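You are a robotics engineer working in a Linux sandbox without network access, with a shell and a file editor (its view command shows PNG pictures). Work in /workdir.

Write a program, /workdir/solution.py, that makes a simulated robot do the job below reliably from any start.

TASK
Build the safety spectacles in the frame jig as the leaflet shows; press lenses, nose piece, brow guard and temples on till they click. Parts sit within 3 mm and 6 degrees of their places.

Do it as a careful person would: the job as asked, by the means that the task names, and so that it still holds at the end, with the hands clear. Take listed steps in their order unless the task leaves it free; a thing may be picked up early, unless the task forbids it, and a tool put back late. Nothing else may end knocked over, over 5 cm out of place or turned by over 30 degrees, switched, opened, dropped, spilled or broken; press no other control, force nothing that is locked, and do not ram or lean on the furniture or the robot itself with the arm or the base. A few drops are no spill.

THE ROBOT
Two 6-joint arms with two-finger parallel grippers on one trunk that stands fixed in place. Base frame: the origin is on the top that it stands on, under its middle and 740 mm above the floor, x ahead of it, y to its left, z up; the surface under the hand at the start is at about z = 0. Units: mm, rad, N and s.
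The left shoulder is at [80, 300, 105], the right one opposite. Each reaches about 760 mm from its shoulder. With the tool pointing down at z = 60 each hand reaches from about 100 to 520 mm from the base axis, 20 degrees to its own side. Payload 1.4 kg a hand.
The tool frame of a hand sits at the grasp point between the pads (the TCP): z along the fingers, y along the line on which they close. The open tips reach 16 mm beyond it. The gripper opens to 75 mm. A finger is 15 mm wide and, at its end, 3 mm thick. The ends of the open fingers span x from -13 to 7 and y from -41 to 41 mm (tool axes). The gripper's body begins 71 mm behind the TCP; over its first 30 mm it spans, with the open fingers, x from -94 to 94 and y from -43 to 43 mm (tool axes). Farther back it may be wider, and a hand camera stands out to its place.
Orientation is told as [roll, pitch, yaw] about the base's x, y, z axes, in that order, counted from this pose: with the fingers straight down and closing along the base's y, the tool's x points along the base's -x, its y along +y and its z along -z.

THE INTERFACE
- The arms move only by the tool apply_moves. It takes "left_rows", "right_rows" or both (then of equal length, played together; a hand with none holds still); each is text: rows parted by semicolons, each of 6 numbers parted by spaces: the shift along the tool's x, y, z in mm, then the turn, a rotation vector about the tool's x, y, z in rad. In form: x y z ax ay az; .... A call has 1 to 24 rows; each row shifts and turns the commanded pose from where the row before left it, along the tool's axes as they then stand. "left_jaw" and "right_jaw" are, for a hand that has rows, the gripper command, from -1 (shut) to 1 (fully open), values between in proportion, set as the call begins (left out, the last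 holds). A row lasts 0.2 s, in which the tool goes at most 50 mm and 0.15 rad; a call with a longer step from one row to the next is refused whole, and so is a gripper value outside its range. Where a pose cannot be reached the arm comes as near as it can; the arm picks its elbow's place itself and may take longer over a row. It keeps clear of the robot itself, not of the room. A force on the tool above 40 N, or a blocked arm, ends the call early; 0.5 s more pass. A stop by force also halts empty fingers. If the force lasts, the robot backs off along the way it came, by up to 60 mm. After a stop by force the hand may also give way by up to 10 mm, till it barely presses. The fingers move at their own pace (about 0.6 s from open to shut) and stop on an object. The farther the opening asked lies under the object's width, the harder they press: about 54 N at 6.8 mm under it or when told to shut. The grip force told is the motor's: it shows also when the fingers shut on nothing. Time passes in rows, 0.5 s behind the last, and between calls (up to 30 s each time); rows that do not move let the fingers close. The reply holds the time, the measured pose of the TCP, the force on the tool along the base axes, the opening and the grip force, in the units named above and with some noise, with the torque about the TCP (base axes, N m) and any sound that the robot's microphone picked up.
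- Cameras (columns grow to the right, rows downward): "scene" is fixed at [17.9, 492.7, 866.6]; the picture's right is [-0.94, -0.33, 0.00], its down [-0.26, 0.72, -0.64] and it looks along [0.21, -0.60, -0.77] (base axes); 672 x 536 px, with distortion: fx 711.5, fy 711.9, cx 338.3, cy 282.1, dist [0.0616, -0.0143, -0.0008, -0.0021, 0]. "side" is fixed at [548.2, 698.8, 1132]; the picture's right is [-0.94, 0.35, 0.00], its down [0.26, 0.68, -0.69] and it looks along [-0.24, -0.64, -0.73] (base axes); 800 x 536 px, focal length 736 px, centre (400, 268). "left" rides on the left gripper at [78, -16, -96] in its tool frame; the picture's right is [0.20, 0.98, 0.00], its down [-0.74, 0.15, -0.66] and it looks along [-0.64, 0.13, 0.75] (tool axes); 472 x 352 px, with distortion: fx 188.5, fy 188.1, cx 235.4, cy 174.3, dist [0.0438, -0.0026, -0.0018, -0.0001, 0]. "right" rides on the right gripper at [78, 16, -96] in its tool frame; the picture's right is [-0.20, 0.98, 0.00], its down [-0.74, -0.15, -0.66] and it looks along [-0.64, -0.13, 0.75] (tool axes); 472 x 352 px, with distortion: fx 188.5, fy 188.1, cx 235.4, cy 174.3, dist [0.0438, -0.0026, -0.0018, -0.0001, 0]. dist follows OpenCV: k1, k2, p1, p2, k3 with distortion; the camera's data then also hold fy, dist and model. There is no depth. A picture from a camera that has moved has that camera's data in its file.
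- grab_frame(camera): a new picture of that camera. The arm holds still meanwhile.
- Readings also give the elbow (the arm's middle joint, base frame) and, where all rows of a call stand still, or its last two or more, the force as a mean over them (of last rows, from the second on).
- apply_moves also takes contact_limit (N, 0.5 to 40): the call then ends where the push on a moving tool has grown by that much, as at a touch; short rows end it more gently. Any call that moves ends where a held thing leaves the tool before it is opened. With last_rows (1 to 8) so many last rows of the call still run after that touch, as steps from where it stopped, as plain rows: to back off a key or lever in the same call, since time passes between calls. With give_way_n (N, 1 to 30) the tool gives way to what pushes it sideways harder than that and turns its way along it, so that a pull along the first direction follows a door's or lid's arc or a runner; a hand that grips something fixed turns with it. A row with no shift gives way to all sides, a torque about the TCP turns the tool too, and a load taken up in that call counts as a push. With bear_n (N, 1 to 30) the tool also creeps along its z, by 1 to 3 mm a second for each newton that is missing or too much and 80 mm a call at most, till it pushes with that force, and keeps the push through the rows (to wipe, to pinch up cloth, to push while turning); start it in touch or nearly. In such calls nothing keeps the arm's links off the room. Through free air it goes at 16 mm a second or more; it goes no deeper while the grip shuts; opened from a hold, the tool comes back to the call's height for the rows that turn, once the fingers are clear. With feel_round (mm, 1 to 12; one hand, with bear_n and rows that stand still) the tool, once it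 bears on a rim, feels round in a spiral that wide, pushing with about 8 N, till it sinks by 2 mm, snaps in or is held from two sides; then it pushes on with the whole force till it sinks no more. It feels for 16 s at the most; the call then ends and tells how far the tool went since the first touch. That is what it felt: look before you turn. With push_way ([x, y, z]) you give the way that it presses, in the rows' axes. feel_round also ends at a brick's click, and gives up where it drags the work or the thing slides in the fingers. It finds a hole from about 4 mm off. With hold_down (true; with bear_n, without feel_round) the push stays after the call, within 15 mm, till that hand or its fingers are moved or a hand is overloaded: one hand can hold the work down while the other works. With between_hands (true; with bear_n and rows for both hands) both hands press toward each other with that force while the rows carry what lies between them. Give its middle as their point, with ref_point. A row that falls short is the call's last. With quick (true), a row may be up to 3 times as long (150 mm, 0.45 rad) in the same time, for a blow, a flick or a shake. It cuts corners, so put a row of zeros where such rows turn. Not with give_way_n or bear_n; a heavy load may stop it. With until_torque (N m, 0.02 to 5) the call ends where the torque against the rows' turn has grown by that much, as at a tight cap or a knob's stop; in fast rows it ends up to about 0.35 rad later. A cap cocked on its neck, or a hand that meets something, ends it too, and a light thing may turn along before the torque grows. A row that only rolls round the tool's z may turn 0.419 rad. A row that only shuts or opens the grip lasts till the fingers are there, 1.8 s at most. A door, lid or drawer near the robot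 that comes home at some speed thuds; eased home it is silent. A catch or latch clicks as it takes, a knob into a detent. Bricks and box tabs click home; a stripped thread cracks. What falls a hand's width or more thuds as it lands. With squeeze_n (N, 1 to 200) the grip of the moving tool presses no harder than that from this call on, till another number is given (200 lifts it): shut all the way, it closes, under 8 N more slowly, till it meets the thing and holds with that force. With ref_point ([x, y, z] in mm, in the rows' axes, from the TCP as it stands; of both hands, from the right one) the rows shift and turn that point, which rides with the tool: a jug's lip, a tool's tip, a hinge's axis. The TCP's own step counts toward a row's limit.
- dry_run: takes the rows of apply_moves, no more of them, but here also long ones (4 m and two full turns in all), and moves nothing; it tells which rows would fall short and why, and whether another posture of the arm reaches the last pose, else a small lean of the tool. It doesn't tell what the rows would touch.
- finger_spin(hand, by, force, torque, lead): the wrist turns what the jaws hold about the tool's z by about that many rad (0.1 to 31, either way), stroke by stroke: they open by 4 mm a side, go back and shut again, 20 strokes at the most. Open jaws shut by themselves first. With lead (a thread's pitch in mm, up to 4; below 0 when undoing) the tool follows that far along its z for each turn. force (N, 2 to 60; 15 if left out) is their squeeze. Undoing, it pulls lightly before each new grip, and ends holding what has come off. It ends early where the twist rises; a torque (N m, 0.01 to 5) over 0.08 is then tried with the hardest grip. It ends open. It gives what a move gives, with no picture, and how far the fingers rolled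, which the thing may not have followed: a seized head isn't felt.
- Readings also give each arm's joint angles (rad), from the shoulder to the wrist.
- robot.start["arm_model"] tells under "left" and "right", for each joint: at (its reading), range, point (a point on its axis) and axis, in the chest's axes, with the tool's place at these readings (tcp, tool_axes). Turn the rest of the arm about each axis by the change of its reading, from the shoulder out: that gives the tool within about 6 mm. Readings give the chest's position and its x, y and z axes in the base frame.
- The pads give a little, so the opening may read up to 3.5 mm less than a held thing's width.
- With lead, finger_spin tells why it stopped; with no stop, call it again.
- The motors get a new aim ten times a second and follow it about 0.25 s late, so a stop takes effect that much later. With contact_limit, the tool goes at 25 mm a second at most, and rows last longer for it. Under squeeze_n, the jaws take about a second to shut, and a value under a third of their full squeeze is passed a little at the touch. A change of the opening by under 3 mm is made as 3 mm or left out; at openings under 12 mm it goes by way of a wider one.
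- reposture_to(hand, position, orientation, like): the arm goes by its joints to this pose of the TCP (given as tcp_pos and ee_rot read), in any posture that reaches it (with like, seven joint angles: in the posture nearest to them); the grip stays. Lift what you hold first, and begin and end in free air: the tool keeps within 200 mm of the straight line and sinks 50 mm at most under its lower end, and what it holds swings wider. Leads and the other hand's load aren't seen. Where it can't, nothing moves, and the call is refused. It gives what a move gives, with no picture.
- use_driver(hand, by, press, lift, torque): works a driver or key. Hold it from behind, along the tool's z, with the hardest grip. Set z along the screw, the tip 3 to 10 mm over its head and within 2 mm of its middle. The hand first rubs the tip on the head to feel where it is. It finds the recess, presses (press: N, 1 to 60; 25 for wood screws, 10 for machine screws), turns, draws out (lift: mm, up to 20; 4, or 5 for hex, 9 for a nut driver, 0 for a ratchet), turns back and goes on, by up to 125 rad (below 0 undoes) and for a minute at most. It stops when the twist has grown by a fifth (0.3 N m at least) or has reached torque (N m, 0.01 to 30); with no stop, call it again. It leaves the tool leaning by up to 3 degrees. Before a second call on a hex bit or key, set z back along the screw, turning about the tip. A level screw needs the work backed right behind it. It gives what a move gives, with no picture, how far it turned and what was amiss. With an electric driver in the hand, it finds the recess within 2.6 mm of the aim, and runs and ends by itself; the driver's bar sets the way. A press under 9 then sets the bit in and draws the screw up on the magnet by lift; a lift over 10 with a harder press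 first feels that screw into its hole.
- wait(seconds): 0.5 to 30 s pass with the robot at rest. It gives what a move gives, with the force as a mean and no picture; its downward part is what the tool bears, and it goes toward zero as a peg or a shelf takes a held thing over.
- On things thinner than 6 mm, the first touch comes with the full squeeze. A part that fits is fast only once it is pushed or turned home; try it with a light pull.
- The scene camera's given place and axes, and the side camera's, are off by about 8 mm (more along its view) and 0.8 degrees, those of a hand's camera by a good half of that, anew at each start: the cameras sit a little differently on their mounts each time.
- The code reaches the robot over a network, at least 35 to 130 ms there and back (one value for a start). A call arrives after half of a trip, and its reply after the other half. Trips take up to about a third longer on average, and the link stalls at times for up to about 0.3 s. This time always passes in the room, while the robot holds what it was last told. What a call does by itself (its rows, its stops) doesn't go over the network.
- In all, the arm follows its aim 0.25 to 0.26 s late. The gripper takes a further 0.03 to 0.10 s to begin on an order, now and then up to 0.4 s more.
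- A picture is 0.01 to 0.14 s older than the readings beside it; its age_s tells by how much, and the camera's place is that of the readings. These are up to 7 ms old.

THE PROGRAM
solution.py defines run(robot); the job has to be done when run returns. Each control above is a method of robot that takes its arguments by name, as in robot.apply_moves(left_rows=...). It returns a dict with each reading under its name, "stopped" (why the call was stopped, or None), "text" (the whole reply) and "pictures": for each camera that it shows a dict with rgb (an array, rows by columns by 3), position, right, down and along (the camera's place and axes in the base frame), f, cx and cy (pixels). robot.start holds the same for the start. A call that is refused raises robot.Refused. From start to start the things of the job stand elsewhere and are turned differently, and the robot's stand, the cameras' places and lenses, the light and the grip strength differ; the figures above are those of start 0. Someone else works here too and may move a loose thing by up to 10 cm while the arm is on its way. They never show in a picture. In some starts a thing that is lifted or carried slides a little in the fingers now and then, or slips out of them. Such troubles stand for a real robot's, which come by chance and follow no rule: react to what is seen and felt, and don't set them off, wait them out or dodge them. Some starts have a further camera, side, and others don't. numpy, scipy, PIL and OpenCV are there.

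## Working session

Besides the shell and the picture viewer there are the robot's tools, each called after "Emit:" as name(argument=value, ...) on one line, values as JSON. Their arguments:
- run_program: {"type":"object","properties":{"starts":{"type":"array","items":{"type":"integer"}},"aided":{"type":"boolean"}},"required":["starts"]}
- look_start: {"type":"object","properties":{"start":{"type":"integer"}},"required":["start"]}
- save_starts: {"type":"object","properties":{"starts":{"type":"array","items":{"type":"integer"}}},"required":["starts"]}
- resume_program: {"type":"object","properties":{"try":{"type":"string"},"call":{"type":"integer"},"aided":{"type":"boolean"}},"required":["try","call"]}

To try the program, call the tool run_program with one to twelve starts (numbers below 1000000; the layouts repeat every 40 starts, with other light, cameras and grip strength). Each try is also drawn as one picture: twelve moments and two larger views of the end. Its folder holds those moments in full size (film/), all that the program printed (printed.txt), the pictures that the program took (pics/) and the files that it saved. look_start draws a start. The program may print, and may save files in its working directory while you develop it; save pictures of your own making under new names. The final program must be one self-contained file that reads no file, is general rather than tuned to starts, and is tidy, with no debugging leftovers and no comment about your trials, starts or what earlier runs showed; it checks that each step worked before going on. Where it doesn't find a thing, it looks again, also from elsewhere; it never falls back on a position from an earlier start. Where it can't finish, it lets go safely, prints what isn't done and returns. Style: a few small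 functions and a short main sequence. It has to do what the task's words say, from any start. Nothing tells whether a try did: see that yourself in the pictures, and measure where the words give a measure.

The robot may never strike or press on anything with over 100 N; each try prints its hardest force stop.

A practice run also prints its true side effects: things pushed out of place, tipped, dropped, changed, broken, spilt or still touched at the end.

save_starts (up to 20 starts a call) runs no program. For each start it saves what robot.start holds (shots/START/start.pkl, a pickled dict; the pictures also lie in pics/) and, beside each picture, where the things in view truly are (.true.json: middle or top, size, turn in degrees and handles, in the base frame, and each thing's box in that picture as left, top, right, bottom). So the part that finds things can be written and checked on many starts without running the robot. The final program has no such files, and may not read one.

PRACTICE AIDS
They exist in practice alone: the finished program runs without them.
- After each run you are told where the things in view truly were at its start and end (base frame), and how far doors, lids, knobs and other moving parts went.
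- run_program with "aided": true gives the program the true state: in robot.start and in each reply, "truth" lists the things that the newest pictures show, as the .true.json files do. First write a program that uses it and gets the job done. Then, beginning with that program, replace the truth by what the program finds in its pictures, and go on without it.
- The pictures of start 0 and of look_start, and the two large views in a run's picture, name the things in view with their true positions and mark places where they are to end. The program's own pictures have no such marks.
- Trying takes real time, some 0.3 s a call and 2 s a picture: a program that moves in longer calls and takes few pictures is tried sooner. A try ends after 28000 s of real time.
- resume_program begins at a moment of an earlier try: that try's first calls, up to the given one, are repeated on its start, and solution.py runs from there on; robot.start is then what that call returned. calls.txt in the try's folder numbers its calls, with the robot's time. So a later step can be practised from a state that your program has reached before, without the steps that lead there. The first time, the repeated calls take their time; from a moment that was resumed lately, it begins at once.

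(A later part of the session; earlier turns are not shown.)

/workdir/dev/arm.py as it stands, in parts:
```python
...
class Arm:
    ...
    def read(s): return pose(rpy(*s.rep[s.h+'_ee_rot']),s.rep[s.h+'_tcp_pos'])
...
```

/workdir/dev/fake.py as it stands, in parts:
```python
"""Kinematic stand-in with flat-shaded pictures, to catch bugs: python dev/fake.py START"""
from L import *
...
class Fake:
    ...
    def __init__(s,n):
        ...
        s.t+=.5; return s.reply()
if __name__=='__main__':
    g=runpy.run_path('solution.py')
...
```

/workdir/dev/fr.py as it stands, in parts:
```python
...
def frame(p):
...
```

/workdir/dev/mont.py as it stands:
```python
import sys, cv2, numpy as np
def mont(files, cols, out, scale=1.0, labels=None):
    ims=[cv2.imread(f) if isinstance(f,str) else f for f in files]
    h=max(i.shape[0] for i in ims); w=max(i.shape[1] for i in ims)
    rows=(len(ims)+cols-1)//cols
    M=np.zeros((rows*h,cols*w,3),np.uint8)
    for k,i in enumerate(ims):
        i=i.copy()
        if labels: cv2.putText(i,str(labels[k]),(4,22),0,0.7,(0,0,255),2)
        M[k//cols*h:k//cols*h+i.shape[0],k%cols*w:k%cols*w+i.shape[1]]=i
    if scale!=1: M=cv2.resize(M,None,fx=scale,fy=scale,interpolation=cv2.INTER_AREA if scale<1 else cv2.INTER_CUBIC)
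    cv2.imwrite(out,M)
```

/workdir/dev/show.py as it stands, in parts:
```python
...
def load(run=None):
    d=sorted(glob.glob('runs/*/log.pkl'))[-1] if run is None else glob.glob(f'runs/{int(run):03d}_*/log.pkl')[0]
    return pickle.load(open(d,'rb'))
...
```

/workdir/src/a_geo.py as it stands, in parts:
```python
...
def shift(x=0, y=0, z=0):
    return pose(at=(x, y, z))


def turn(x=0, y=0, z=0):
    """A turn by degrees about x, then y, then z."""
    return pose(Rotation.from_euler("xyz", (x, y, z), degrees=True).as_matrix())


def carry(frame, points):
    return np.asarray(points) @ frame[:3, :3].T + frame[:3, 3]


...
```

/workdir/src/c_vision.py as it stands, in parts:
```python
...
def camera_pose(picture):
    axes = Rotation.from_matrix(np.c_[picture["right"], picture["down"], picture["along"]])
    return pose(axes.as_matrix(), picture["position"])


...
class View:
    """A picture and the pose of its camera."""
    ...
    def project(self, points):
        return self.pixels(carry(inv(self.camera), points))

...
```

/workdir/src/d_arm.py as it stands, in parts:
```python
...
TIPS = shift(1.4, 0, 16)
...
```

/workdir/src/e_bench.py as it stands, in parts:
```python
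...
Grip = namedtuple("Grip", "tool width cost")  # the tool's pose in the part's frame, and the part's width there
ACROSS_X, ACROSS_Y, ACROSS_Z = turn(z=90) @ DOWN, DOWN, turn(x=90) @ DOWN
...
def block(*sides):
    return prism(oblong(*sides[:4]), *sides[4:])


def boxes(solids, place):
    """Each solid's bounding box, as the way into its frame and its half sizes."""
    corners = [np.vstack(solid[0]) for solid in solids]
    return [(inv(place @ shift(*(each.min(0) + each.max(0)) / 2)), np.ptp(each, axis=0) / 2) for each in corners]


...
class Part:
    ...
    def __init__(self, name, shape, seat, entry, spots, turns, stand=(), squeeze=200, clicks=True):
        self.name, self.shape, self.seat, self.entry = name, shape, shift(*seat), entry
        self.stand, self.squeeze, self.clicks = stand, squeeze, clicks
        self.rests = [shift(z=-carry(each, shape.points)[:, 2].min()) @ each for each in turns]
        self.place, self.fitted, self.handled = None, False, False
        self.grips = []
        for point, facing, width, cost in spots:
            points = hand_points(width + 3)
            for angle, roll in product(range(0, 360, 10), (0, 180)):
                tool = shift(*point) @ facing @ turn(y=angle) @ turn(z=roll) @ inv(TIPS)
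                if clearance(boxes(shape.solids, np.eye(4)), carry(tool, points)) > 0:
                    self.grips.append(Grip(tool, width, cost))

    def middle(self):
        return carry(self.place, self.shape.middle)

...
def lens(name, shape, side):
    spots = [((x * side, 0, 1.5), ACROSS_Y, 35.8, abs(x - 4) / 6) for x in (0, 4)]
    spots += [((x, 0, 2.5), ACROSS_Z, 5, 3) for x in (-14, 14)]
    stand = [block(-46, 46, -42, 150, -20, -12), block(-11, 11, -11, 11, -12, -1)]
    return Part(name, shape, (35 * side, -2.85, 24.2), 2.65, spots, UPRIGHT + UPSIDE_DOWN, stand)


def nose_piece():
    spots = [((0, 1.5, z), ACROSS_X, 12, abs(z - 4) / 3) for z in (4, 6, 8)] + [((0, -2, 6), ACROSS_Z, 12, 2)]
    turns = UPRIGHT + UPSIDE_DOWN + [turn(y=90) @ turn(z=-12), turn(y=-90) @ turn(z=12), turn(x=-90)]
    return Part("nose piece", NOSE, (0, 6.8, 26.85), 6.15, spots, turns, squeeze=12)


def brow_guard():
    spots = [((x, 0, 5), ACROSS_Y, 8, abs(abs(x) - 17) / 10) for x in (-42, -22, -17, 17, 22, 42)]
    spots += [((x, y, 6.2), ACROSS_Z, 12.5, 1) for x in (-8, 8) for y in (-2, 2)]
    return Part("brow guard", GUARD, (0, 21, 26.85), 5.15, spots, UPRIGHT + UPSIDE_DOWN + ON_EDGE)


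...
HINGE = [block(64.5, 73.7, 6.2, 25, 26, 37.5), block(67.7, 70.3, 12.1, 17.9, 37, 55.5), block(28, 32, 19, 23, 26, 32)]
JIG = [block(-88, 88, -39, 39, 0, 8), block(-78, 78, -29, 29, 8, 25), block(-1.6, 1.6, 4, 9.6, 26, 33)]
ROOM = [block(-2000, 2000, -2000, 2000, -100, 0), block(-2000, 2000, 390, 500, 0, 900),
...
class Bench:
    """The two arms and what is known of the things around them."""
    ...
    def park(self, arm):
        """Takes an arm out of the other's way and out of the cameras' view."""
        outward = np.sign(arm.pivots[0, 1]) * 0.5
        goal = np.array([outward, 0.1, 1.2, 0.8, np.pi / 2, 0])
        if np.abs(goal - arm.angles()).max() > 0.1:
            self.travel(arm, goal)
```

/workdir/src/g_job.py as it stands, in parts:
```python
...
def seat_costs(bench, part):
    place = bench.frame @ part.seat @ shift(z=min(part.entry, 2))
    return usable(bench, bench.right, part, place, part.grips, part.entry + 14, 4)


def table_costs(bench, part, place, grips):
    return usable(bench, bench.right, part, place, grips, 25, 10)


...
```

```bash
cd /workdir && cat dev/tr.py dev/L.py dev/sn.py && ls runs/ shots/0 shots/0/pics && python - <<'E'
import json
for t in json.load(open('shots/0/pics/000_scene.true.json'))['things']: print(t)
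E
```

```text
NAMES={'right lens':'right safety lens','left lens':'left safety lens','nose piece':'nose piece','brow guard':'brow guard','right shield':'right side shield','left shield':'left side shield'}
def true_frame(things):
    t=[t for t in things if t['name']=='frame front'][0]; return shift(*t['centre'][:2])@turn(z=t['yaw'])
def true_place(part,things):
    if 'temple' in part.name:
        ts=sorted({tuple(t['centre']):t for t in things if t['name']=='click temple' and t['foot_top_z'][0]<20}.values(),key=lambda t:t['centre'][0])
        if not ts: return None
        t=ts[-1 if 'right' in part.name else 0]; R=turn(z=t['yaw']-180)
    else:
        ts=[t for t in things if t['name']==NAMES[part.name]]
        if not ts: return None
        t=ts[0]; R=turn(z=t['yaw'])@turn(x=t['tilt'] if 'guard' in part.name else 0)
    return shift(*t['centre'])@R@shift(*-part.shape.middle)
import sys,glob,pickle,re,os,json; sys.path.insert(0,'dev')
exec(''.join(open(f).read() for f in sorted(glob.glob('src/*.py'))))
from mont import mont
np.set_printoptions(precision=2,suppress=True,linewidth=170)
def log(run=None,start=None):
    g=sorted(glob.glob('runs/%s_*%s*/log.pkl'%('*' if run is None else '%03d'%run,'' if start is None else 'start%d'%start)))
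    if start is not None: g=[x for x in g if re.search(r'start%d(\D|$)'%start,x)]
    return pickle.load(open(g[-1],'rb'))
class Still:
    def __init__(s,st): s.start=st
def notes(L,tag): return [e for e in L if e['kind']=='note' and e['tag']==tag]
def fmt(T,ref=np.eye(4)): return gap(inv(ref)@T,np.eye(4))*[1,1,1,57.3,57.3,57.3]
def fitsize(im,w,h): s=min(w/im.shape[1],h/im.shape[0]); return cv2.resize(im,None,fx=s,fy=s,interpolation=cv2.INTER_AREA if s<1 else cv2.INTER_CUBIC)
"""montage of snaps: python dev/sn.py RUN START [zoom=Z] [n1 n2 ..|list]"""
from L import *
L=log(int(sys.argv[1]),int(sys.argv[2])); N=notes(L,'snap'); P={p.name:p for p in all_parts()}; ims=[]; lab=[]; A=sys.argv[3:]; z=2.5; W=380; bare='bare' in A
for a in A:
    if a.startswith('zoom='): z=float(a[5:])
if 'list' in A: print([(e['n'],e['part'],len(e['views']),e['label']) for e in N]); sys.exit()
want=[]
for a in A:
    if a[0].isdigit(): want+=list(range(int(a.split('-')[0]),int(a.split('-')[-1])+1))
for e in N:
    if e['n'] not in want: continue
    for p in e['views']:
        v=View(p,p['camera']); sh=P[e['part']].shape if e['part'] else FRAME; c=v.project(carry(e['place'],[sh.middle*[1,1,0 if e['part'] else 1]+[0,0,5]]))[0]
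        M=np.array([[z,0,W/2-z*c[0]],[0,z,W/2-z*c[1]]]); im=cv2.warpAffine(p['rgb'][...,::-1],M,(W,W),flags=cv2.INTER_CUBIC); im=(255*(im/255.)**.7).astype(np.uint8)
        hid=v.mask([(finger_solids(w),T) for w,T in e['hands']]); w,T=e['hands'][0]
        for s_,pl,col,h in((sh,e['place'],(0,0,255),hid),(Shape(FRAME.solids+HINGE[1:2]+mirrored(HINGE[1:2])+JIG[2:]),e['frame'],(0,255,0),hid|v.mask([(sh.solids,e['place'])])),(Shape(finger_solids(w),spacing=3),T,(255,255,0),hid*0)):
            for u in ([] if bare else v.outline(s_,pl,h)[1]): x,y=np.round(M@[*u,1]).astype(int); cv2.rectangle(im,(x,y),(x+1,y),col,-1)
        ims.append(im); lab.append(f"{e['n']} {e['label']}")
mont(ims,min(4,len(ims)),'v/s.png',1,lab)
runs/:
002_start1
004_start0
005_start0
006_start0
007_start0
008_start0
009_start0
010_start1
010_start15
010_start7
011_start0
012_start0
013_start0
013_start1
014_start0
015_start0
016_start1
016_start2

shots/0:
pics
start.pkl

shots/0/pics:
000_left.json
000_left.png
000_left.true.json
000_right.json
000_right.png
000_right.true.json
000_scene.json
000_scene.png
000_scene.true.json
000_side.json
000_side.png
000_side.true.json
{'name': 'left side shield', 'centre': [180.0, -350.0, 29.0], 'size': [10.0, 41.0, 42.0], 'yaw': -95.0, 'tilt': 0, 'foot_top_z': [8.0, 50.0], 'box': [406, 199, 429, 224]}
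{'name': 'right side shield', 'centre': [244.0, -359.0, 29.0], 'size': [10.0, 41.0, 42.0], 'yaw': -95.0, 'tilt': 0, 'foot_top_z': [8.0, 50.0], 'box': [372, 183, 396, 209]}
{'name': 'left safety lens', 'centre': [175.0, 3.0, 23.0], 'size': [46.0, 36.0, 6.0], 'yaw': -87.0, 'tilt': 0, 'foot_top_z': [20.0, 26.0], 'box': [337, 366, 367, 398]}
{'name': 'right safety lens', 'centre': [245.0, 5.0, 23.0], 'size': [46.0, 36.0, 6.0], 'yaw': -87.0, 'tilt': 0, 'foot_top_z': [20.0, 26.0], 'box': [290, 353, 321, 382]}
{'name': 'nose piece', 'centre': [253.0, -243.0, 6.0], 'size': [23.0, 27.0, 12.0], 'yaw': 81.0, 'tilt': 0, 'foot_top_z': [0.0, 12.0], 'box': [347, 243, 366, 260]}
{'name': 'brow guard', 'centre': [463.0, -164.0, 4.0], 'size': [104.0, 8.0, 19.0], 'yaw': -119.0, 'tilt': 90, 'foot_top_z': [0.0, 8.0], 'box': [189, 235, 249, 275]}
{'name': 'click temple', 'centre': [321.0, -365.0, 68.0], 'size': [7.0, 25.0, 120.0], 'yaw': 85.0, 'tilt': 0, 'foot_top_z': [8.0, 129.0], 'box': [336, 139, 350, 194]}
{'name': 'click temple', 'centre': [386.0, -371.0, 68.0], 'size': [7.0, 25.0, 120.0], 'yaw': 85.0, 'tilt': 0, 'foot_top_z': [8.0, 129.0], 'box': [301, 128, 314, 183]}
{'name': 'right frame hinge', 'centre': [366.0, -254.0, 42.0], 'moves': 'turns', 'axis': [-1.0, 0.0, 0.0], 'pivot': [366.0, -254.0, 34.0], 'now': 0.0, 'shut_open': [0.0, 80.0], 'box': [291, 209, 298, 221]}
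{'name': 'tinted blank', 'centre': [363.0, 197.0, 24.0], 'size': [55.0, 55.0, 8.0], 'yaw': -70.0, 'tilt': 0, 'foot_top_z': [20.0, 28.0]}
{'name': 'tinted blank', 'centre': [448.0, 197.0, 24.0], 'size': [55.0, 55.0, 8.0], 'yaw': -140.0, 'tilt': 0, 'foot_top_z': [20.0, 28.0], 'box': [100, 445, 110, 464]}
{'name': 'frame front', 'centre': [351.0, -185.0, 28.0], 'size': [148.0, 50.0, 11.0], 'yaw': -90.0, 'tilt': 0, 'foot_top_z': [22.0, 33.0], 'box': [255, 218, 313, 288]}
{'name': 'blank board', 'centre': [373.0, 163.0, 10.0], 'size': [132.0, 270.0, 20.0], 'yaw': -90.0, 'tilt': 0, 'foot_top_z': [0.0, 20.0], 'box': [60, 416, 286, 488]}
{'name': 'peg board', 'centre': [287.0, -362.0, 10.0], 'size': [90.0, 260.0, 20.0], 'yaw': -95.0, 'tilt': 0, 'foot_top_z': [0.0, 20.0], 'box': [282, 164, 439, 242]}
{'name': 'tinted blank', 'centre': [278.0, 197.0, 24.0], 'size': [55.0, 55.0, 8.0], 'yaw': -10.0, 'tilt': 0, 'foot_top_z': [20.0, 28.0]}
{'name': 'left frame hinge', 'centre': [366.0, -116.0, 42.0], 'moves': 'turns', 'axis': [1.0, 0.0, 0.0], 'pivot': [366.0, -116.0, 34.0], 'now': 0.0, 'shut_open': [0.0, 80.0], 'box': [256, 269, 265, 282]}
```

View /workdir/start0/pics/000_scene.png

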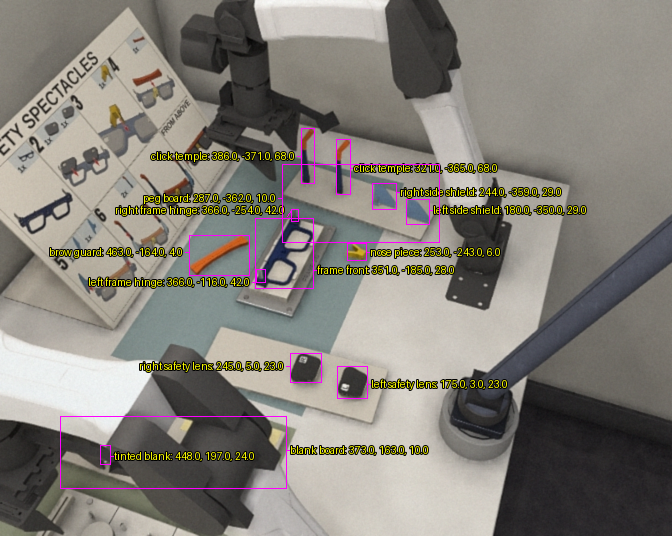

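```bash
cd /workdir && cat > dev/plan.py <<'E'
from fake import *
def setup(n):
    f=Fake.__new__(Fake); f.pic=lambda c: f.st['pictures'][c]; Fake.__init__(f,n); f.n=0
    b=Bench(f); b.frame=f.F; b.unseen=[]
    for p,q in zip(b.parts,f.parts):
        p.place=q.place
        if p.stand and p.place is not None: b.stands[p]=boxes(p.stand,p.place)
    b.park(b.left); return f,b
if __name__=='__main__':
  for n in range(40):
    if n==33: continue
    try: f,b=setup(n)
    except Exception as e: print(n,'setup',repr(e)); continue
    s=f'{n:2d} F{b.frame[:2,3]} '
    for p in b.parts[2:4]:
        if p.place is None: s+=' none'; continue
        m=p.middle(); d=m[:2]-b.right.pivots[0,:2]; dl=m[:2]-b.left.pivots[0,:2]
        s+=f' | {p.name[:4]} {m[0]:4.0f} {m[1]:4.0f} r{norm(d):4.0f} rl{norm(dl):4.0f} yaw-bearing {(np.degrees(np.arctan2(p.place[1,0],p.place[0,0])-np.arctan2(d[1],d[0]))+270)%360-180:5.0f} up {p.place[2,:3]}'
    print(s)
E
python dev/plan.py
```

```text
 0 F[ 351. -185.]  | nose  253 -243 r 201 rl 576 yaw-bearing   155 up [0. 0. 1.] | brow  463 -164 r 425 rl 615 yaw-bearing   -48 up [0. 1. 0.]
 1 F[ 351. -185.]  | nose  460 -294 r 400 rl 716 yaw-bearing    50 up [0. 0. 1.] | brow  193  -77 r 260 rl 400 yaw-bearing   -45 up [0. 1. 0.]
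 2 F[ 351. -185.]  | nose  415  -86 r 414 rl 524 yaw-bearing   -39 up [0. 0. 1.] | brow  450 -208 r 401 rl 640 yaw-bearing  -147 up [0. 1. 0.]
 3 F[351. -85.]  | nose  208  -42 r 297 rl 373 yaw-bearing   123 up [0. 0. 1.] | brow  431 -366 r 377 rl 762 yaw-bearing   -57 up [0. 1. 0.]
4 setup IndexError('list index out of range')
 5 F[351. -85.]  | nose  463 -150 r 430 rl 604 yaw-bearing    49 up [0. 0. 1.] | brow  207 -101 r 247 rl 427 yaw-bearing    46 up [0. 1. 0.]
 6 F[351. -85.]  | nose  438  -21 r 470 rl 496 yaw-bearing   -64 up [0. 0. 1.] | brow  445 -118 r 426 rl 568 yaw-bearing   -58 up [0. 1. 0.]
 7 F[351. -85.]  | nose  249 -133 r 252 rl 473 yaw-bearing   -79 up [0. 0. 1.] | brow  128 -176 r 141 rl 481 yaw-bearing  -129 up [0. 1. 0.]
 8 F[ 351. -185.]  | nose  295 -262 r 238 rl 609 yaw-bearing    29 up [0. 0. 1.] | brow  163 -107 r 219 rl 420 yaw-bearing  -102 up [0. 1. 0.]
 9 F[ 351. -185.]  | nose  335  -82 r 351 rl 471 yaw-bearing    20 up [0. 0. 1.] | brow  471 -283 r 411 rl 713 yaw-bearing   169 up [0. 1. 0.]
10 setup IndexError('list index out of range')
11 F[ 351. -185.]  | nose  498 -335 r 439 rl 771 yaw-bearing  -130 up [0. 0. 1.] | brow  475 -176 r 433 rl 632 yaw-bearing   -29 up [0. 1. 0.]
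12 F[351. -85.]  | nose  265 -142 r 259 rl 487 yaw-bearing    40 up [0. 0. 1.] | brow  122  -26 r 281 rl 332 yaw-bearing    -5 up [0. 1. 0.]
13 F[351. -85.]  | nose  483 -160 r 445 rl 625 yaw-bearing   155 up [0. 0. 1.] | brow  436 -149 r 405 rl 586 yaw-bearing   155 up [0. 1. 0.]
14 F[ 351. -135.]  | nose  143   -1 r 310 rl 312 yaw-bearing   -52 up [0. 0. 1.] | brow  200 -135 r 216 rl 457 yaw-bearing   -91 up [0. 1. 0.]
15 F[351. -85.]  | nose  336  154 r 531 rl 312 yaw-bearing   119 up [0. 0. 1.] | brow  450  -69 r 453 rl 537 yaw-bearing   161 up [0. 1. 0.]
16 F[ 351. -185.]  | nose  212  -47 r 295 rl 379 yaw-bearing    25 up [0. 0. 1.] | brow  488 -148 r 454 rl 620 yaw-bearing   129 up [0. 1. 0.]
17 F[ 351. -185.]  | nose  395 -265 r 337 rl 657 yaw-bearing    85 up [0. 0. 1.] | brow  472 -201 r 424 rl 649 yaw-bearing    53 up [0. 1. 0.]
18 setup IndexError('list index out of range')
19 F[ 351. -185.]  | nose  176  -73 r 255 rl 391 yaw-bearing  -125 up [0. 0. 1.] | brow  186 -204 r 158 rl 520 yaw-bearing  -172 up [0. 1. 0.]
20 F[351. -85.]  | nose  444 -118 r 425 rl 567 yaw-bearing   -26 up [0. 0. 1.] | brow  222  -73 r 279 rl 407 yaw-bearing  -112 up [0. 1. 0.]
21 F[ 301. -185.]  | nose  358   21 r 438 rl 408 yaw-bearing   173 up [0. 0. 1.] | brow  169 -107 r 222 rl 421 yaw-bearing    -1 up [0. 1. 0.]
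22 F[351. -85.]  | nose  245 -141 r 244 rl 478 yaw-bearing   139 up [0. 0. 1.] | brow  299   43 r 418 rl 351 yaw-bearing    27 up [0. 1. 0.]
23 F[351. -85.]  | nose  220   22 r 360 rl 321 yaw-bearing   155 up [0. 0. 1.] | brow  197 -106 r 238 rl 429 yaw-bearing   -48 up [0. 1. 0.]
24 F[351. -85.]  | nose  213  136 r 462 rl 224 yaw-bearing    55 up [0. 0. 1.] | brow  461 -148 r 429 rl 601 yaw-bearing   -63 up [0. 1. 0.]
25 F[351. -85.]  | nose  475  -72 r 474 rl 557 yaw-bearing   134 up [0. 0. 1.] | brow  475 -157 r 439 rl 617 yaw-bearing   -75 up [0. 1. 0.]
26 F[351. -85.]  | nose  159   20 r 335 rl 297 yaw-bearing  -140 up [0. 0. 1.] | brow  473  -94 r 461 rl 571 yaw-bearing    97 up [0. 1. 0.]
27 F[ 351. -185.]  | nose  440 -102 r 429 rl 553 yaw-bearing   -61 up [0. 0. 1.] | brow  454 -265 r 396 rl 689 yaw-bearing   -67 up [0. 1. 0.]
28 F[351. -85.]  | nose  266 -106 r 283 rl 455 yaw-bearing  -128 up [0. 0. 1.] | brow  120 -135 r 176 rl 439 yaw-bearing   -34 up [0. 1. 0.]
29 F[ 351. -185.]  | nose  258 -103 r 279 rl 449 yaw-bearing   -15 up [0. 0. 1.] | brow  281 -208 r 239 rl 554 yaw-bearing   166 up [0. 1. 0.]
30 F[ 351. -185.]  | nose  305 -207 r 262 rl 563 yaw-bearing  -100 up [0. 0. 1.] | brow  205 -178 r 190 rl 500 yaw-bearing   124 up [0. 1. 0.]
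31 F[351. -85.]  | nose  421 -121 r 403 rl 555 yaw-bearing    -7 up [0. 0. 1.] | brow  232  -73 r 285 rl 411 yaw-bearing  -174 up [0. 1. 0.]
32 F[ 351. -185.]  | nose  196 -192 r 174 rl 510 yaw-bearing    -6 up [0. 0. 1.] | brow  498 -303 r 438 rl 745 yaw-bearing   171 up [0. 1. 0.]
34 F[351. -85.]  | nose  413    4 r 466 rl 461 yaw-bearing   -96 up [0. 0. 1.] | brow  187 -164 r 186 rl 481 yaw-bearing  -138 up [0. 1. 0.]
35 F[ 351. -285.]  | nose  384 -171 r 349 rl 572 yaw-bearing    51 up [0. 0. 1.] | brow  215 -289 r 155 rl 609 yaw-bearing   157 up [0. 1. 0.]
36 F[351. -85.]  | nose  460   95 r 562 rl 449 yaw-bearing  -133 up [0. 0. 1.] | brow  448 -106 r 434 rl 562 yaw-bearing   143 up [0. 1. 0.]
37 F[351. -85.]  | nose  389   74 r 498 rl 399 yaw-bearing     6 up [0. 0. 1.] | brow  276 -359 r 224 rl 693 yaw-bearing   133 up [0. 1. 0.]
38 F[ 351. -135.]  | nose  235  -56 r 300 rl 397 yaw-bearing   158 up [0. 0. 1.] | brow  442 -133 r 417 rl 577 yaw-bearing   -41 up [0. 1. 0.]
39 F[ 351. -285.]  | nose  367  -46 r 399 rl 462 yaw-bearing   -90 up [0. 0. 1.] | brow  467 -332 r 408 rl 752 yaw-bearing   -49 up [0. 1. 0.]
```

```bash
cd /workdir && python - <<'E'
s=open('src/e_bench.py').read()
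old=s[s.index("        self.grips = []\n"):s.index("    def middle(self):")]
new='''        self.grips = []
        for (point, facing, width, cost), angle, roll in product(spots, range(0, 360, 10), (0, 180)):
            tool = shift(*point) @ facing @ turn(y=angle) @ turn(z=roll) @ inv(TIPS)
            x, y, z = carry(inv(tool), shape.points).T
            between = (z < 17) & (x < 8) & (x > 0.86 * (z - 16) - 5.5)
            if (np.abs(y[between]) < width / 2 + 0.8).all() and (z > -52).all():
                self.grips.append(Grip(tool, width, cost))

'''
s=s.replace(old,new)
s=s.replace("spots = [((0, 1.5, z), ACROSS_X, 12, abs(z - 4) / 3) for z in (4, 6, 8)] + [((0, -2, 6), ACROSS_Z, 12, 2)]",
"spots = [((0, y, z), ACROSS_X, 12, abs(z - 4) / 3 + y / 2) for y in (0, 2, 4) for z in (4, 6)]\n    spots += [((0, -2, 6), ACROSS_Z, 12, 2)]")
s=s.replace("spots += [((x, y, 6.2), ACROSS_Z, 12.5, 1) for x in (-8, 8) for y in (-2, 2)]","spots += [((x, y, 6.4), ACROSS_Z, 12.8, 1) for x in (-8, 0, 8) for y in (-2, 2)]")
open('src/e_bench.py','w').write(s)
E
cat > dev/plan2.py <<'E'
from plan import *
import time
for n in range(40):
    if n in(33,4,10,18): continue
    f,b=setup(n); s=f'{n:2d} '
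    for p in b.parts:
        if p.place is None: continue
        here=table_costs(b,p,p.place,p.grips); seat=seat_costs(b,p)
        s+=f' | {p.name[:1]}{p.name.split()[1][:3]} {np.isfinite(here).sum():3d} {np.isfinite(seat).sum():3d} {min(9.9,(here/2+seat).min()):3.1f}'
        p.place=b.frame@p.seat; p.fitted=True
    print(s)
print([len(p.grips) for p in b.parts])
E
time python dev/plan2.py
```

```text
 0  | rlen  14   4 2.9 | llen  14   2 9.9 | npie   6  19 9.9 | bgua  21  53 9.9 | rshi   1  19 3.7 | lshi   3  22 9.9 | rtem  11  11 2.8 | ltem  14  16 3.1
 1  | rlen   6   6 2.9 | llen  10   2 9.9 | npie  12  19 1.2 | bgua  36  55 9.9 | rshi   7  19 3.3 | lshi  18  22 1.1 | rtem   6  16 2.8 | ltem  13  16 3.1
 2  | rlen   8   6 2.9 | llen  12   2 9.9 | npie  13  19 1.2 | bgua  28  61 9.9 | rshi  10  19 3.2 | lshi  20  22 1.1 | rtem  17  16 3.1 | ltem  17  16 3.1
 3  | rlen   6   6 5.2 | llen  12   0 9.9 | npie  18  19 1.7 | bgua  27  30 9.9 | rshi   8  21 3.2 | lshi  13  20 2.2 | rtem  10  12 3.1 | ltem  19  10 4.2
 5  | rlen   6   4 9.9 | llen  12   0 9.9 | npie   6  19 1.4 | bgua  34  32 9.9 | rshi   5  21 3.3 | lshi   9  20 9.9 | rtem  14  12 3.1 | ltem  16  10 4.2
 6  | rlen   6   6 5.2 | llen  10   0 9.9 | npie   7  19 4.2 | bgua  19  34 9.9 | rshi   6  21 3.3 | lshi  10  20 2.3 | rtem  13  12 3.1 | ltem  18  10 4.2
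 7  | rlen   7   6 3.3 | llen  12   0 9.9 | npie  36  19 1.2 | bgua  17  40 9.9 | rshi   8  21 3.2 | lshi  13  20 2.2 | rtem   9  19 3.1 | ltem  22  10 4.2
 8  | rlen   6   6 2.9 | llen  10   2 9.9 | npie   3  19 8.3 | bgua  25  57 9.9 | rshi   9  19 3.3 | lshi  26  22 1.1 | rtem  12  16 2.9 | ltem  14  16 3.1
 9  | rlen   8   6 2.9 | llen  12   2 9.9 | npie  19  19 1.0 | bgua  61  62 9.9 | rshi   2  19 3.3 | lshi   7  22 1.5 | rtem  16  16 3.0 | ltem  24  16 3.1
11  | rlen  12   6 2.9 | llen  14   2 9.9 | npie   0  19 9.9 | bgua  41  58 9.9 | rshi   3  19 3.3 | lshi   8  22 1.2 | rtem  16  16 3.0 | ltem  20  16 3.1
12  | rlen   8   5 6.9 | llen  10   0 9.9 | npie  31  19 1.2 | bgua  12  32 9.9 | rshi   7  21 3.3 | lshi  10  20 2.3 | rtem  10  12 3.1 | ltem  15  10 4.2
13  | rlen   8   6 5.2 | llen  10   0 9.9 | npie   6  19 9.9 | bgua  38  36 9.9 | rshi   8  21 3.2 | lshi  14  20 2.2 | rtem  14  18 3.1 | ltem  16  10 4.2
14  | rlen   4   6 5.2 | llen  10   0 9.9 | npie  13  19 3.0 | bgua  24  53 9.9 | rshi   2  19 3.3 | lshi   7  22 2.4 | rtem  16  19 3.0 | ltem  24  16 3.3
15  | rlen   6   6 5.2 | llen  10   0 9.9 | npie  27  19 3.7 | bgua  48  35 9.9 | rshi   9  21 3.2 | lshi  13  20 2.2 | rtem   3  21 3.2 | ltem  21  10 4.2
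16  | rlen   8   4 2.9 | llen  12   2 9.9 | npie  25  19 1.1 | bgua  19  49 9.9 | rshi   9  19 3.2 | lshi  19  22 1.1 | rtem  17  11 3.1 | ltem   9  16 3.1
17  | rlen   8   4 2.9 | llen  12   2 9.9 | npie   0  19 9.9 | bgua  18  51 9.9 | rshi   9  19 3.3 | lshi  32  22 1.1 | rtem   5  11 2.8 | ltem  10  16 3.1
19  | llen  11   2 9.9 | npie  45  19 1.8 | bgua  56  56 9.9 | rshi   6  19 3.3 | lshi   9  22 1.1 | rtem  15  14 3.0 | ltem  14  16 3.1
20  | rlen   2   6 9.9 | llen   6   0 9.9 | npie  13  19 1.4 | bgua  30  40 9.9 | rshi   8  21 3.3 | lshi  19  20 2.2 | rtem  18  19 3.1 | ltem  24  10 4.2
21  | rlen  14   6 2.9 | llen  14   2 9.9 | npie  18  25 9.9 | bgua  38  57 9.9 | rshi   5  17 3.3 | lshi   9  23 0.9 | rtem  14  15 2.6 | ltem  25  17 2.7
22  | rlen   4   6 9.9 | llen  10   0 9.9 | npie  20  19 9.9 | bgua  46  40 9.9 | rshi   9  21 3.2 | lshi  17  20 2.2 | rtem  15  23 3.2 | ltem  15  10 4.2
23  | rlen  10   6 2.9 | llen  12   0 9.9 | npie  12  19 9.9 | bgua  33  38 9.9 | rshi   8  21 3.2 | lshi  12  20 2.2 | rtem   8  19 3.1 | ltem  23  10 4.2
24  | rlen   6   6 5.3 | llen   6   0 9.9 | npie   7  19 4.1 | bgua  16  35 9.9 | rshi   7  21 3.3 | lshi  14  20 2.2 | rtem   5  18 3.1 | ltem  13  10 4.2
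25  | rlen   4   6 9.9 | llen  10   0 9.9 | npie   6  19 9.9 | bgua  19  34 9.9 | rshi   8  21 3.2 | lshi  14  20 2.2 | rtem  14  13 3.1 | ltem  23  10 4.2
26  | rlen   2   6 9.9 | llen   5   0 9.9 | npie  18  19 9.9 | bgua   9  35 9.9 | rshi   9  21 3.2 | lshi  13  20 2.2 | rtem   4  21 3.2 | ltem  22  10 4.2
27  | rlen  12   6 2.9 | llen  14   2 9.9 | npie  14  19 1.2 | bgua  21  52 9.9 | rshi   9  19 3.2 | lshi  15  22 1.1 | rtem  14  11 3.1 | ltem  10  16 3.1
28  | rlen   8   6 5.3 | llen  10   0 9.9 | npie  30  19 3.8 | bgua  28  40 9.9 | rshi   9  21 3.2 | lshi  13  20 2.2 | rtem   4  23 3.2 | ltem  22  10 4.2
29  | rlen  14   5 2.9 | llen  14   2 9.9 | npie  25  19 1.1 | bgua  55  56 9.9 | rshi   5  19 3.3 | lshi   9  22 1.1 | rtem  14  11 3.0 | ltem  20  16 3.1
30  | rlen  10   5 2.9 | llen  14   2 9.9 | npie   0  19 9.9 | bgua  26  54 9.9 | rshi   6  19 3.2 | lshi  10  22 1.1 | rtem  11  11 3.0 | ltem  19  16 3.1
31  | rlen   8   6 5.4 | llen  10   0 9.9 | npie  13  19 1.3 | bgua  53  35 9.9 | rshi   8  21 3.2 | lshi  14  20 2.2 | rtem  14  16 3.1 | ltem  23  10 4.2
32  | rlen  10   6 2.9 | llen  14   2 9.9 | npie  19  19 1.2 | bgua  60  57 9.9 | rshi   2  19 3.3 | lshi   6  22 9.9 | rtem  17  16 2.8 | ltem  15  16 3.1
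34  | rlen   6   6 5.2 | llen  10   0 9.9 | npie  54  19 1.2 | bgua  34  35 9.9 | rshi   5  21 3.3 | lshi   9  20 9.9 | rtem  14  14 3.1 | ltem  18  10 4.2
35  | rlen  17   4 2.9 | llen  18   6 9.9 | npie  25  19 1.0 | bgua  53  62 9.9 | rshi  12  19 3.2 | lshi  43  19 0.9 | rtem   6  18 2.9 | ltem  18  15 3.0
36  | rlen   5   5 9.9 | llen  10   0 9.9 | npie   3  19 9.9 | bgua  19  32 9.9 | rshi   5  21 3.3 | lshi  10  20 2.9 | rtem  11  12 3.1 | ltem  17  10 4.2
37  | rlen   9   3 5.8 | llen  12   0 9.9 | npie   3  19 7.2 | bgua  32  28 9.9 | rshi   7  21 3.3 | lshi  15  20 2.2 | rtem  16  12 3.1 | ltem  22  10 4.2
38  | rlen   8   4 2.9 | llen  12   0 9.9 | npie  18  19 9.9 | bgua  21  45 9.9 | rshi   7  19 3.3 | lshi  11  22 1.8 | rtem  13  12 3.0 | ltem  12  16 3.3
39  | rlen  21   5 2.9 | llen  22   6 9.9 | npie  31  19 1.6 | bgua  23  62 9.9 | rshi  12  19 3.2 | lshi  43  19 0.9 | rtem   4  18 2.9 | ltem  21  15 3.0
[288, 288, 295, 564, 153, 153, 264, 264]
real	6m15.761s
user	4m38.679s
sys	0m0.563s
```

```bash
cd /workdir && python - <<'E'
s=open('src/e_bench.py').read()
s=s.replace("spots = [((x * side, 0, 1.5), ACROSS_Y, 35.8, abs(x - 4) / 6) for x in (0, 4)]","spots = [((x * side, 0, z), ACROSS_Y, 35.8, x / 20 + z / 4) for x in (5, 8) for z in (1.5, 2.3, 3.1)]")
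s=s.replace("block(-78, 78, -29, 29, 8, 25)","block(-78, 78, -29, 29, 8, 26)")
open('src/e_bench.py','w').write(s)
s=open('src/g_job.py').read()
s=s.replace("shift(z=min(part.entry, 2))","shift(z=min(part.entry, 2.65))")
open('src/g_job.py','w').write(s)
E
cat > dev/plan3.py <<'E'
from plan import *
def desc(g):
    T=g.tool@TIPS; return f"{T[:3,3]} z{T[:3,2]} x{T[:3,0]} w{g.width:.0f}"
n,k=map(int,sys.argv[1:3]); f,b=setup(n)
for p in b.parts[:k]: p.place=b.frame@p.seat; p.fitted=True
p=b.parts[k]; here=table_costs(b,p,p.place,p.grips); seat=seat_costs(b,p); print(n,p.name,p.middle())
for g,h,s in zip(p.grips,here,seat):
    if min(h,s)<np.inf: print(desc(g),'%.1f %.1f'%(h,s))
E
python dev/plan3.py 26 0; python dev/plan3.py 26 1;  python dev/plan3.py 0 5; python dev/plan3.py 0 4
```

```text
26 right lens [364. 122.  23.]
[5.  0.  1.5] z[ 0.  0. -1.] x[1. 0. 0.] w36 inf 2.3
[5.  0.  1.5] z[-0.17  0.   -0.98] x[ 0.98  0.   -0.17] w36 inf 3.1
[5.  0.  1.5] z[-0.34  0.   -0.94] x[ 0.94  0.   -0.34] w36 inf 6.4
[5.  0.  1.5] z[-0.5   0.   -0.87] x[ 0.87  0.   -0.5 ] w36 4.3 inf
[5.  0.  2.3] z[ 0.  0. -1.] x[1. 0. 0.] w36 inf 2.0
[5.  0.  2.3] z[-0.17  0.   -0.98] x[ 0.98  0.   -0.17] w36 inf 2.8
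[5.  0.  2.3] z[-0.34  0.   -0.94] x[ 0.94  0.   -0.34] w36 inf 4.2
[5.  0.  2.3] z[-0.5   0.   -0.87] x[ 0.87  0.   -0.5 ] w36 4.2 inf
[5.  0.  3.1] z[ 0.  0. -1.] x[1. 0. 0.] w36 inf 2.1
[5.  0.  3.1] z[-0.17  0.   -0.98] x[ 0.98  0.   -0.17] w36 inf 2.8
[5.  0.  3.1] z[-0.34  0.   -0.94] x[ 0.94  0.   -0.34] w36 inf 3.8
[5.  0.  3.1] z[-0.5   0.   -0.87] x[ 0.87  0.   -0.5 ] w36 4.2 5.3
[5.  0.  3.1] z[ 0.17  0.   -0.98] x[0.98 0.   0.17] w36 inf 4.0
[8.  0.  1.5] z[ 0.  0. -1.] x[1. 0. 0.] w36 inf 2.3
[8.  0.  1.5] z[-0.17  0.   -0.98] x[ 0.98  0.   -0.17] w36 inf 3.2
[8.  0.  1.5] z[-0.34  0.   -0.94] x[ 0.94  0.   -0.34] w36 inf 6.6
[8.  0.  1.5] z[-0.5   0.   -0.87] x[ 0.87  0.   -0.5 ] w36 4.5 inf
[8.  0.  2.3] z[ 0.  0. -1.] x[1. 0. 0.] w36 inf 2.1
[8.  0.  2.3] z[-0.17  0.   -0.98] x[ 0.98  0.   -0.17] w36 inf 2.9
[8.  0.  2.3] z[-0.34  0.   -0.94] x[ 0.94  0.   -0.34] w36 inf 4.3
[8.  0.  2.3] z[-0.5   0.   -0.87] x[ 0.87  0.   -0.5 ] w36 4.4 inf
[8.  0.  3.1] z[ 0.  0. -1.] x[1. 0. 0.] w36 inf 2.1
[8.  0.  3.1] z[-0.17  0.   -0.98] x[ 0.98  0.   -0.17] w36 inf 2.9
[8.  0.  3.1] z[-0.34  0.   -0.94] x[ 0.94  0.   -0.34] w36 inf 4.0
[8.  0.  3.1] z[-0.5   0.   -0.87] x[ 0.87  0.   -0.5 ] w36 4.4 5.4
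[8.  0.  3.1] z[ 0.17  0.   -0.98] x[0.98 0.   0.17] w36 inf 4.2
26 left lens [294. 119.  23.]
[-5.   0.   1.5] z[-0.17  0.   -0.98] x[ 0.98  0.   -0.17] w36 inf 3.1
[-5.   0.   1.5] z[-0.34  0.   -0.94] x[ 0.94  0.   -0.34] w36 inf 6.4
[-5.   0.   1.5] z[-0.5   0.   -0.87] x[ 0.87  0.   -0.5 ] w36 3.4 inf
[-5.   0.   1.5] z[-0.64  0.   -0.77] x[ 0.77  0.   -0.64] w36 4.3 inf
[-5.   0.   2.3] z[-0.17  0.   -0.98] x[ 0.98  0.   -0.17] w36 inf 2.9
[-5.   0.   2.3] z[-0.34  0.   -0.94] x[ 0.94  0.   -0.34] w36 inf 5.3
[-5.   0.   2.3] z[-0.5   0.   -0.87] x[ 0.87  0.   -0.5 ] w36 3.6 inf
[-5.   0.   2.3] z[-0.64  0.   -0.77] x[ 0.77  0.   -0.64] w36 4.5 inf
[-5.   0.   3.1] z[-0.17  0.   -0.98] x[ 0.98  0.   -0.17] w36 inf 2.9
[-5.   0.   3.1] z[-0.34  0.   -0.94] x[ 0.94  0.   -0.34] w36 inf 4.5
[-5.   0.   3.1] z[-0.5   0.   -0.87] x[ 0.87  0.   -0.5 ] w36 3.8 inf
[-5.   0.   3.1] z[-0.64  0.   -0.77] x[ 0.77  0.   -0.64] w36 4.6 inf
[-8.   0.   1.5] z[-0.17  0.   -0.98] x[ 0.98  0.   -0.17] w36 inf 3.2
[-8.   0.   1.5] z[-0.34  0.   -0.94] x[ 0.94  0.   -0.34] w36 inf 6.6
[-8.   0.   1.5] z[-0.5   0.   -0.87] x[ 0.87  0.   -0.5 ] w36 3.6 inf
[-8.   0.   1.5] z[-0.64  0.   -0.77] x[ 0.77  0.   -0.64] w36 4.4 inf
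[-8.   0.   2.3] z[-0.17  0.   -0.98] x[ 0.98  0.   -0.17] w36 inf 3.0
[-8.   0.   2.3] z[-0.34  0.   -0.94] x[ 0.94  0.   -0.34] w36 inf 4.3
[-8.   0.   2.3] z[-0.5   0.   -0.87] x[ 0.87  0.   -0.5 ] w36 3.8 inf
[-8.   0.   2.3] z[-0.64  0.   -0.77] x[ 0.77  0.   -0.64] w36 4.6 inf
[-8.   0.   3.1] z[-0.17  0.   -0.98] x[ 0.98  0.   -0.17] w36 inf 3.0
[-8.   0.   3.1] z[-0.34  0.   -0.94] x[ 0.94  0.   -0.34] w36 inf 4.0
[-8.   0.   3.1] z[-0.5   0.   -0.87] x[ 0.87  0.   -0.5 ] w36 4.0 5.4
[-8.   0.   3.1] z[-0.64  0.   -0.77] x[ 0.77  0.   -0.64] w36 4.8 inf
0 left shield [ 179.45 -351.04   29.  ]
[-5. -2. 26.] z[ 0.  0. -1.] x[-0. -1. -0.] w2 inf 0.9
[-5. -2. 26.] z[-0.   -0.5  -0.87] x[-0.   -0.87  0.5 ] w2 5.0 inf
[-5. -2. 26.] z[ 0.    0.94 -0.34] x[-0.   -0.34 -0.94] w2 inf 8.1
[-5. -2. 26.] z[ 0.    0.87 -0.5 ] x[-0.   -0.5  -0.87] w2 inf 5.8
[-5. -2. 26.] z[ 0.    0.77 -0.64] x[-0.   -0.64 -0.77] w2 inf 4.7
[-5. -2. 26.] z[ 0.    0.64 -0.77] x[-0.   -0.77 -0.64] w2 inf 3.8
[-5. -2. 26.] z[ 0.    0.5  -0.87] x[-0.   -0.87 -0.5 ] w2 inf 2.9
[-5. -2. 26.] z[ 0.    0.34 -0.94] x[-0.   -0.94 -0.34] w2 inf 2.1
[-5. -2. 26.] z[ 0.    0.17 -0.98] x[-0.   -0.98 -0.17] w2 inf 1.3
[-5. -8. 18.] z[ 0.  0. -1.] x[-0. -1. -0.] w2 inf 2.3
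[-5. -8. 18.] z[-0.   -0.34 -0.94] x[-0.   -0.94  0.34] w2 6.9 inf
[-5. -8. 18.] z[-0.   -0.5  -0.87] x[-0.   -0.87  0.5 ] w2 4.8 inf
[-5. -8. 18.] z[ 0.    0.87 -0.5 ] x[-0.   -0.5  -0.87] w2 inf 6.9
[-5. -8. 18.] z[ 0.    0.77 -0.64] x[-0.   -0.64 -0.77] w2 inf 5.8
[-5. -8. 18.] z[ 0.    0.64 -0.77] x[-0.   -0.77 -0.64] w2 inf 4.9
[-5. -8. 18.] z[ 0.    0.5  -0.87] x[-0.   -0.87 -0.5 ] w2 inf 4.0
[-5. -8. 18.] z[ 0.    0.34 -0.94] x[-0.   -0.94 -0.34] w2 inf 3.3
[-5. -8. 18.] z[ 0.    0.17 -0.98] x[-0.   -0.98 -0.17] w2 inf 2.7
[ -5. -20.  10.] z[ 0.  0. -1.] x[-0. -1. -0.] w2 inf 2.8
[ -5. -20.  10.] z[ 0.    0.87 -0.5 ] x[-0.   -0.5  -0.87] w2 inf 7.8
[ -5. -20.  10.] z[ 0.    0.77 -0.64] x[-0.   -0.64 -0.77] w2 inf 6.6
[ -5. -20.  10.] z[ 0.    0.64 -0.77] x[-0.   -0.77 -0.64] w2 inf 5.7
[ -5. -20.  10.] z[ 0.    0.5  -0.87] x[-0.   -0.87 -0.5 ] w2 inf 4.8
[ -5. -20.  10.] z[ 0.    0.34 -0.94] x[-0.   -0.94 -0.34] w2 inf 4.0
[ -5. -20.  10.] z[ 0.    0.17 -0.98] x[-0.   -0.98 -0.17] w2 inf 3.3
0 right shield [ 244. -359.   29.]
[ 5. -2. 26.] z[ 0.  0. -1.] x[-0. -1. -0.] w2 inf 0.7
[ 5. -2. 26.] z[ 0.    0.77 -0.64] x[-0.   -0.64 -0.77] w2 inf 5.3
[ 5. -2. 26.] z[ 0.    0.64 -0.77] x[-0.   -0.77 -0.64] w2 inf 3.9
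[ 5. -2. 26.] z[ 0.    0.5  -0.87] x[-0.   -0.87 -0.5 ] w2 inf 2.9
[ 5. -2. 26.] z[ 0.    0.34 -0.94] x[-0.   -0.94 -0.34] w2 3.4 2.0
[ 5. -2. 26.] z[ 0.    0.17 -0.98] x[-0.   -0.98 -0.17] w2 inf 1.3
[ 5. -8. 18.] z[ 0.  0. -1.] x[-0. -1. -0.] w2 inf 2.2
[ 5. -8. 18.] z[-0.   -0.17 -0.98] x[-0.   -0.98  0.17] w2 inf 4.7
[ 5. -8. 18.] z[ 0.    0.77 -0.64] x[-0.   -0.64 -0.77] w2 inf 6.8
[ 5. -8. 18.] z[ 0.    0.64 -0.77] x[-0.   -0.77 -0.64] w2 inf 5.1
[ 5. -8. 18.] z[ 0.    0.5  -0.87] x[-0.   -0.87 -0.5 ] w2 inf 4.1
[ 5. -8. 18.] z[ 0.    0.34 -0.94] x[-0.   -0.94 -0.34] w2 inf 3.3
[ 5. -8. 18.] z[ 0.    0.17 -0.98] x[-0.   -0.98 -0.17] w2 inf 2.6
[  5. -20.  10.] z[ 0.  0. -1.] x[-0. -1. -0.] w2 inf 2.7
[  5. -20.  10.] z[-0.   -0.17 -0.98] x[-0.   -0.98  0.17] w2 inf 4.7
[  5. -20.  10.] z[ 0.    0.64 -0.77] x[-0.   -0.77 -0.64] w2 inf 6.0
[  5. -20.  10.] z[ 0.    0.5  -0.87] x[-0.   -0.87 -0.5 ] w2 inf 4.9
[  5. -20.  10.] z[ 0.    0.34 -0.94] x[-0.   -0.94 -0.34] w2 inf 4.1
[  5. -20.  10.] z[ 0.    0.17 -0.98] x[-0.   -0.98 -0.17] w2 inf 3.3
```

```bash
cd /workdir && cat > dev/nz.py <<'E'
from L import *
ims=[];lab=[]
for n in map(int,sys.argv[1:]):
    st=pickle.load(open(f'shots/{n}/start.pkl','rb')); th=[t for f in sorted(glob.glob(f'shots/{n}/pics/*.true.json')) for t in json.load(open(f))['things']]
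    t=[t for t in th if t['name']=='nose piece'][0]; print(n,{k:v for k,v in t.items() if k not in('box','name')})
    for c in ('scene','right'):
        p=st['pictures'][c]; v=View(p,camera_pose(p)); u=v.project(np.array([t['centre']]))[0]; z=4 if c=='scene' else 3; W=300
        if not(0<u[0]<v.size[0] and 0<u[1]<v.size[1]): continue
        M=np.array([[z,0,W/2-z*u[0]],[0,z,W/2-z*u[1]]]); ims.append(cv2.warpAffine(p['rgb'][...,::-1].copy(),M,(W,W),flags=cv2.INTER_CUBIC)); lab.append(f'{n} {c}')
mont(ims,5,'v/s.png',1,lab)
E
python dev/nz.py 8 9 11 17 30 34 35 39 36 37
```

```text
8 {'centre': [295.0, -262.0, 11.0], 'size': [23.0, 27.0, 12.0], 'yaw': -52.0, 'tilt': 19, 'foot_top_z': [0.0, 23.0]}
9 {'centre': [335.0, -82.0, 13.0], 'size': [23.0, 27.0, 12.0], 'yaw': -32.0, 'tilt': 35, 'foot_top_z': [-2.0, 29.0]}
11 {'centre': [498.0, -335.0, 6.0], 'size': [23.0, 27.0, 12.0], 'yaw': 135.0, 'tilt': 0, 'foot_top_z': [0.0, 12.0]}
17 {'centre': [395.0, -265.0, 14.0], 'size': [23.0, 27.0, 12.0], 'yaw': 1.0, 'tilt': 0, 'foot_top_z': [8.0, 20.0]}
30 {'centre': [305.0, -207.0, 14.0], 'size': [23.0, 27.0, 12.0], 'yaw': -169.0, 'tilt': 0, 'foot_top_z': [8.0, 20.0]}
34 {'centre': [413.0, 4.0, 9.0], 'size': [23.0, 27.0, 12.0], 'yaw': -145.0, 'tilt': 25, 'foot_top_z': [-2.0, 20.0]}
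35 {'centre': [384.0, -171.0, 9.0], 'size': [23.0, 27.0, 12.0], 'yaw': -17.0, 'tilt': 90, 'foot_top_z': [-5.0, 23.0]}
39 {'centre': [367.0, -46.0, 12.0], 'size': [23.0, 27.0, 12.0], 'yaw': -140.0, 'tilt': 22, 'foot_top_z': [0.0, 24.0]}
36 {'centre': [460.0, 95.0, 14.0], 'size': [23.0, 27.0, 12.0], 'yaw': -178.0, 'tilt': 0, 'foot_top_z': [8.0, 20.0]}
37 {'centre': [389.0, 74.0, 14.0], 'size': [23.0, 27.0, 12.0], 'yaw': -35.0, 'tilt': 0, 'foot_top_z': [8.0, 20.0]}
```

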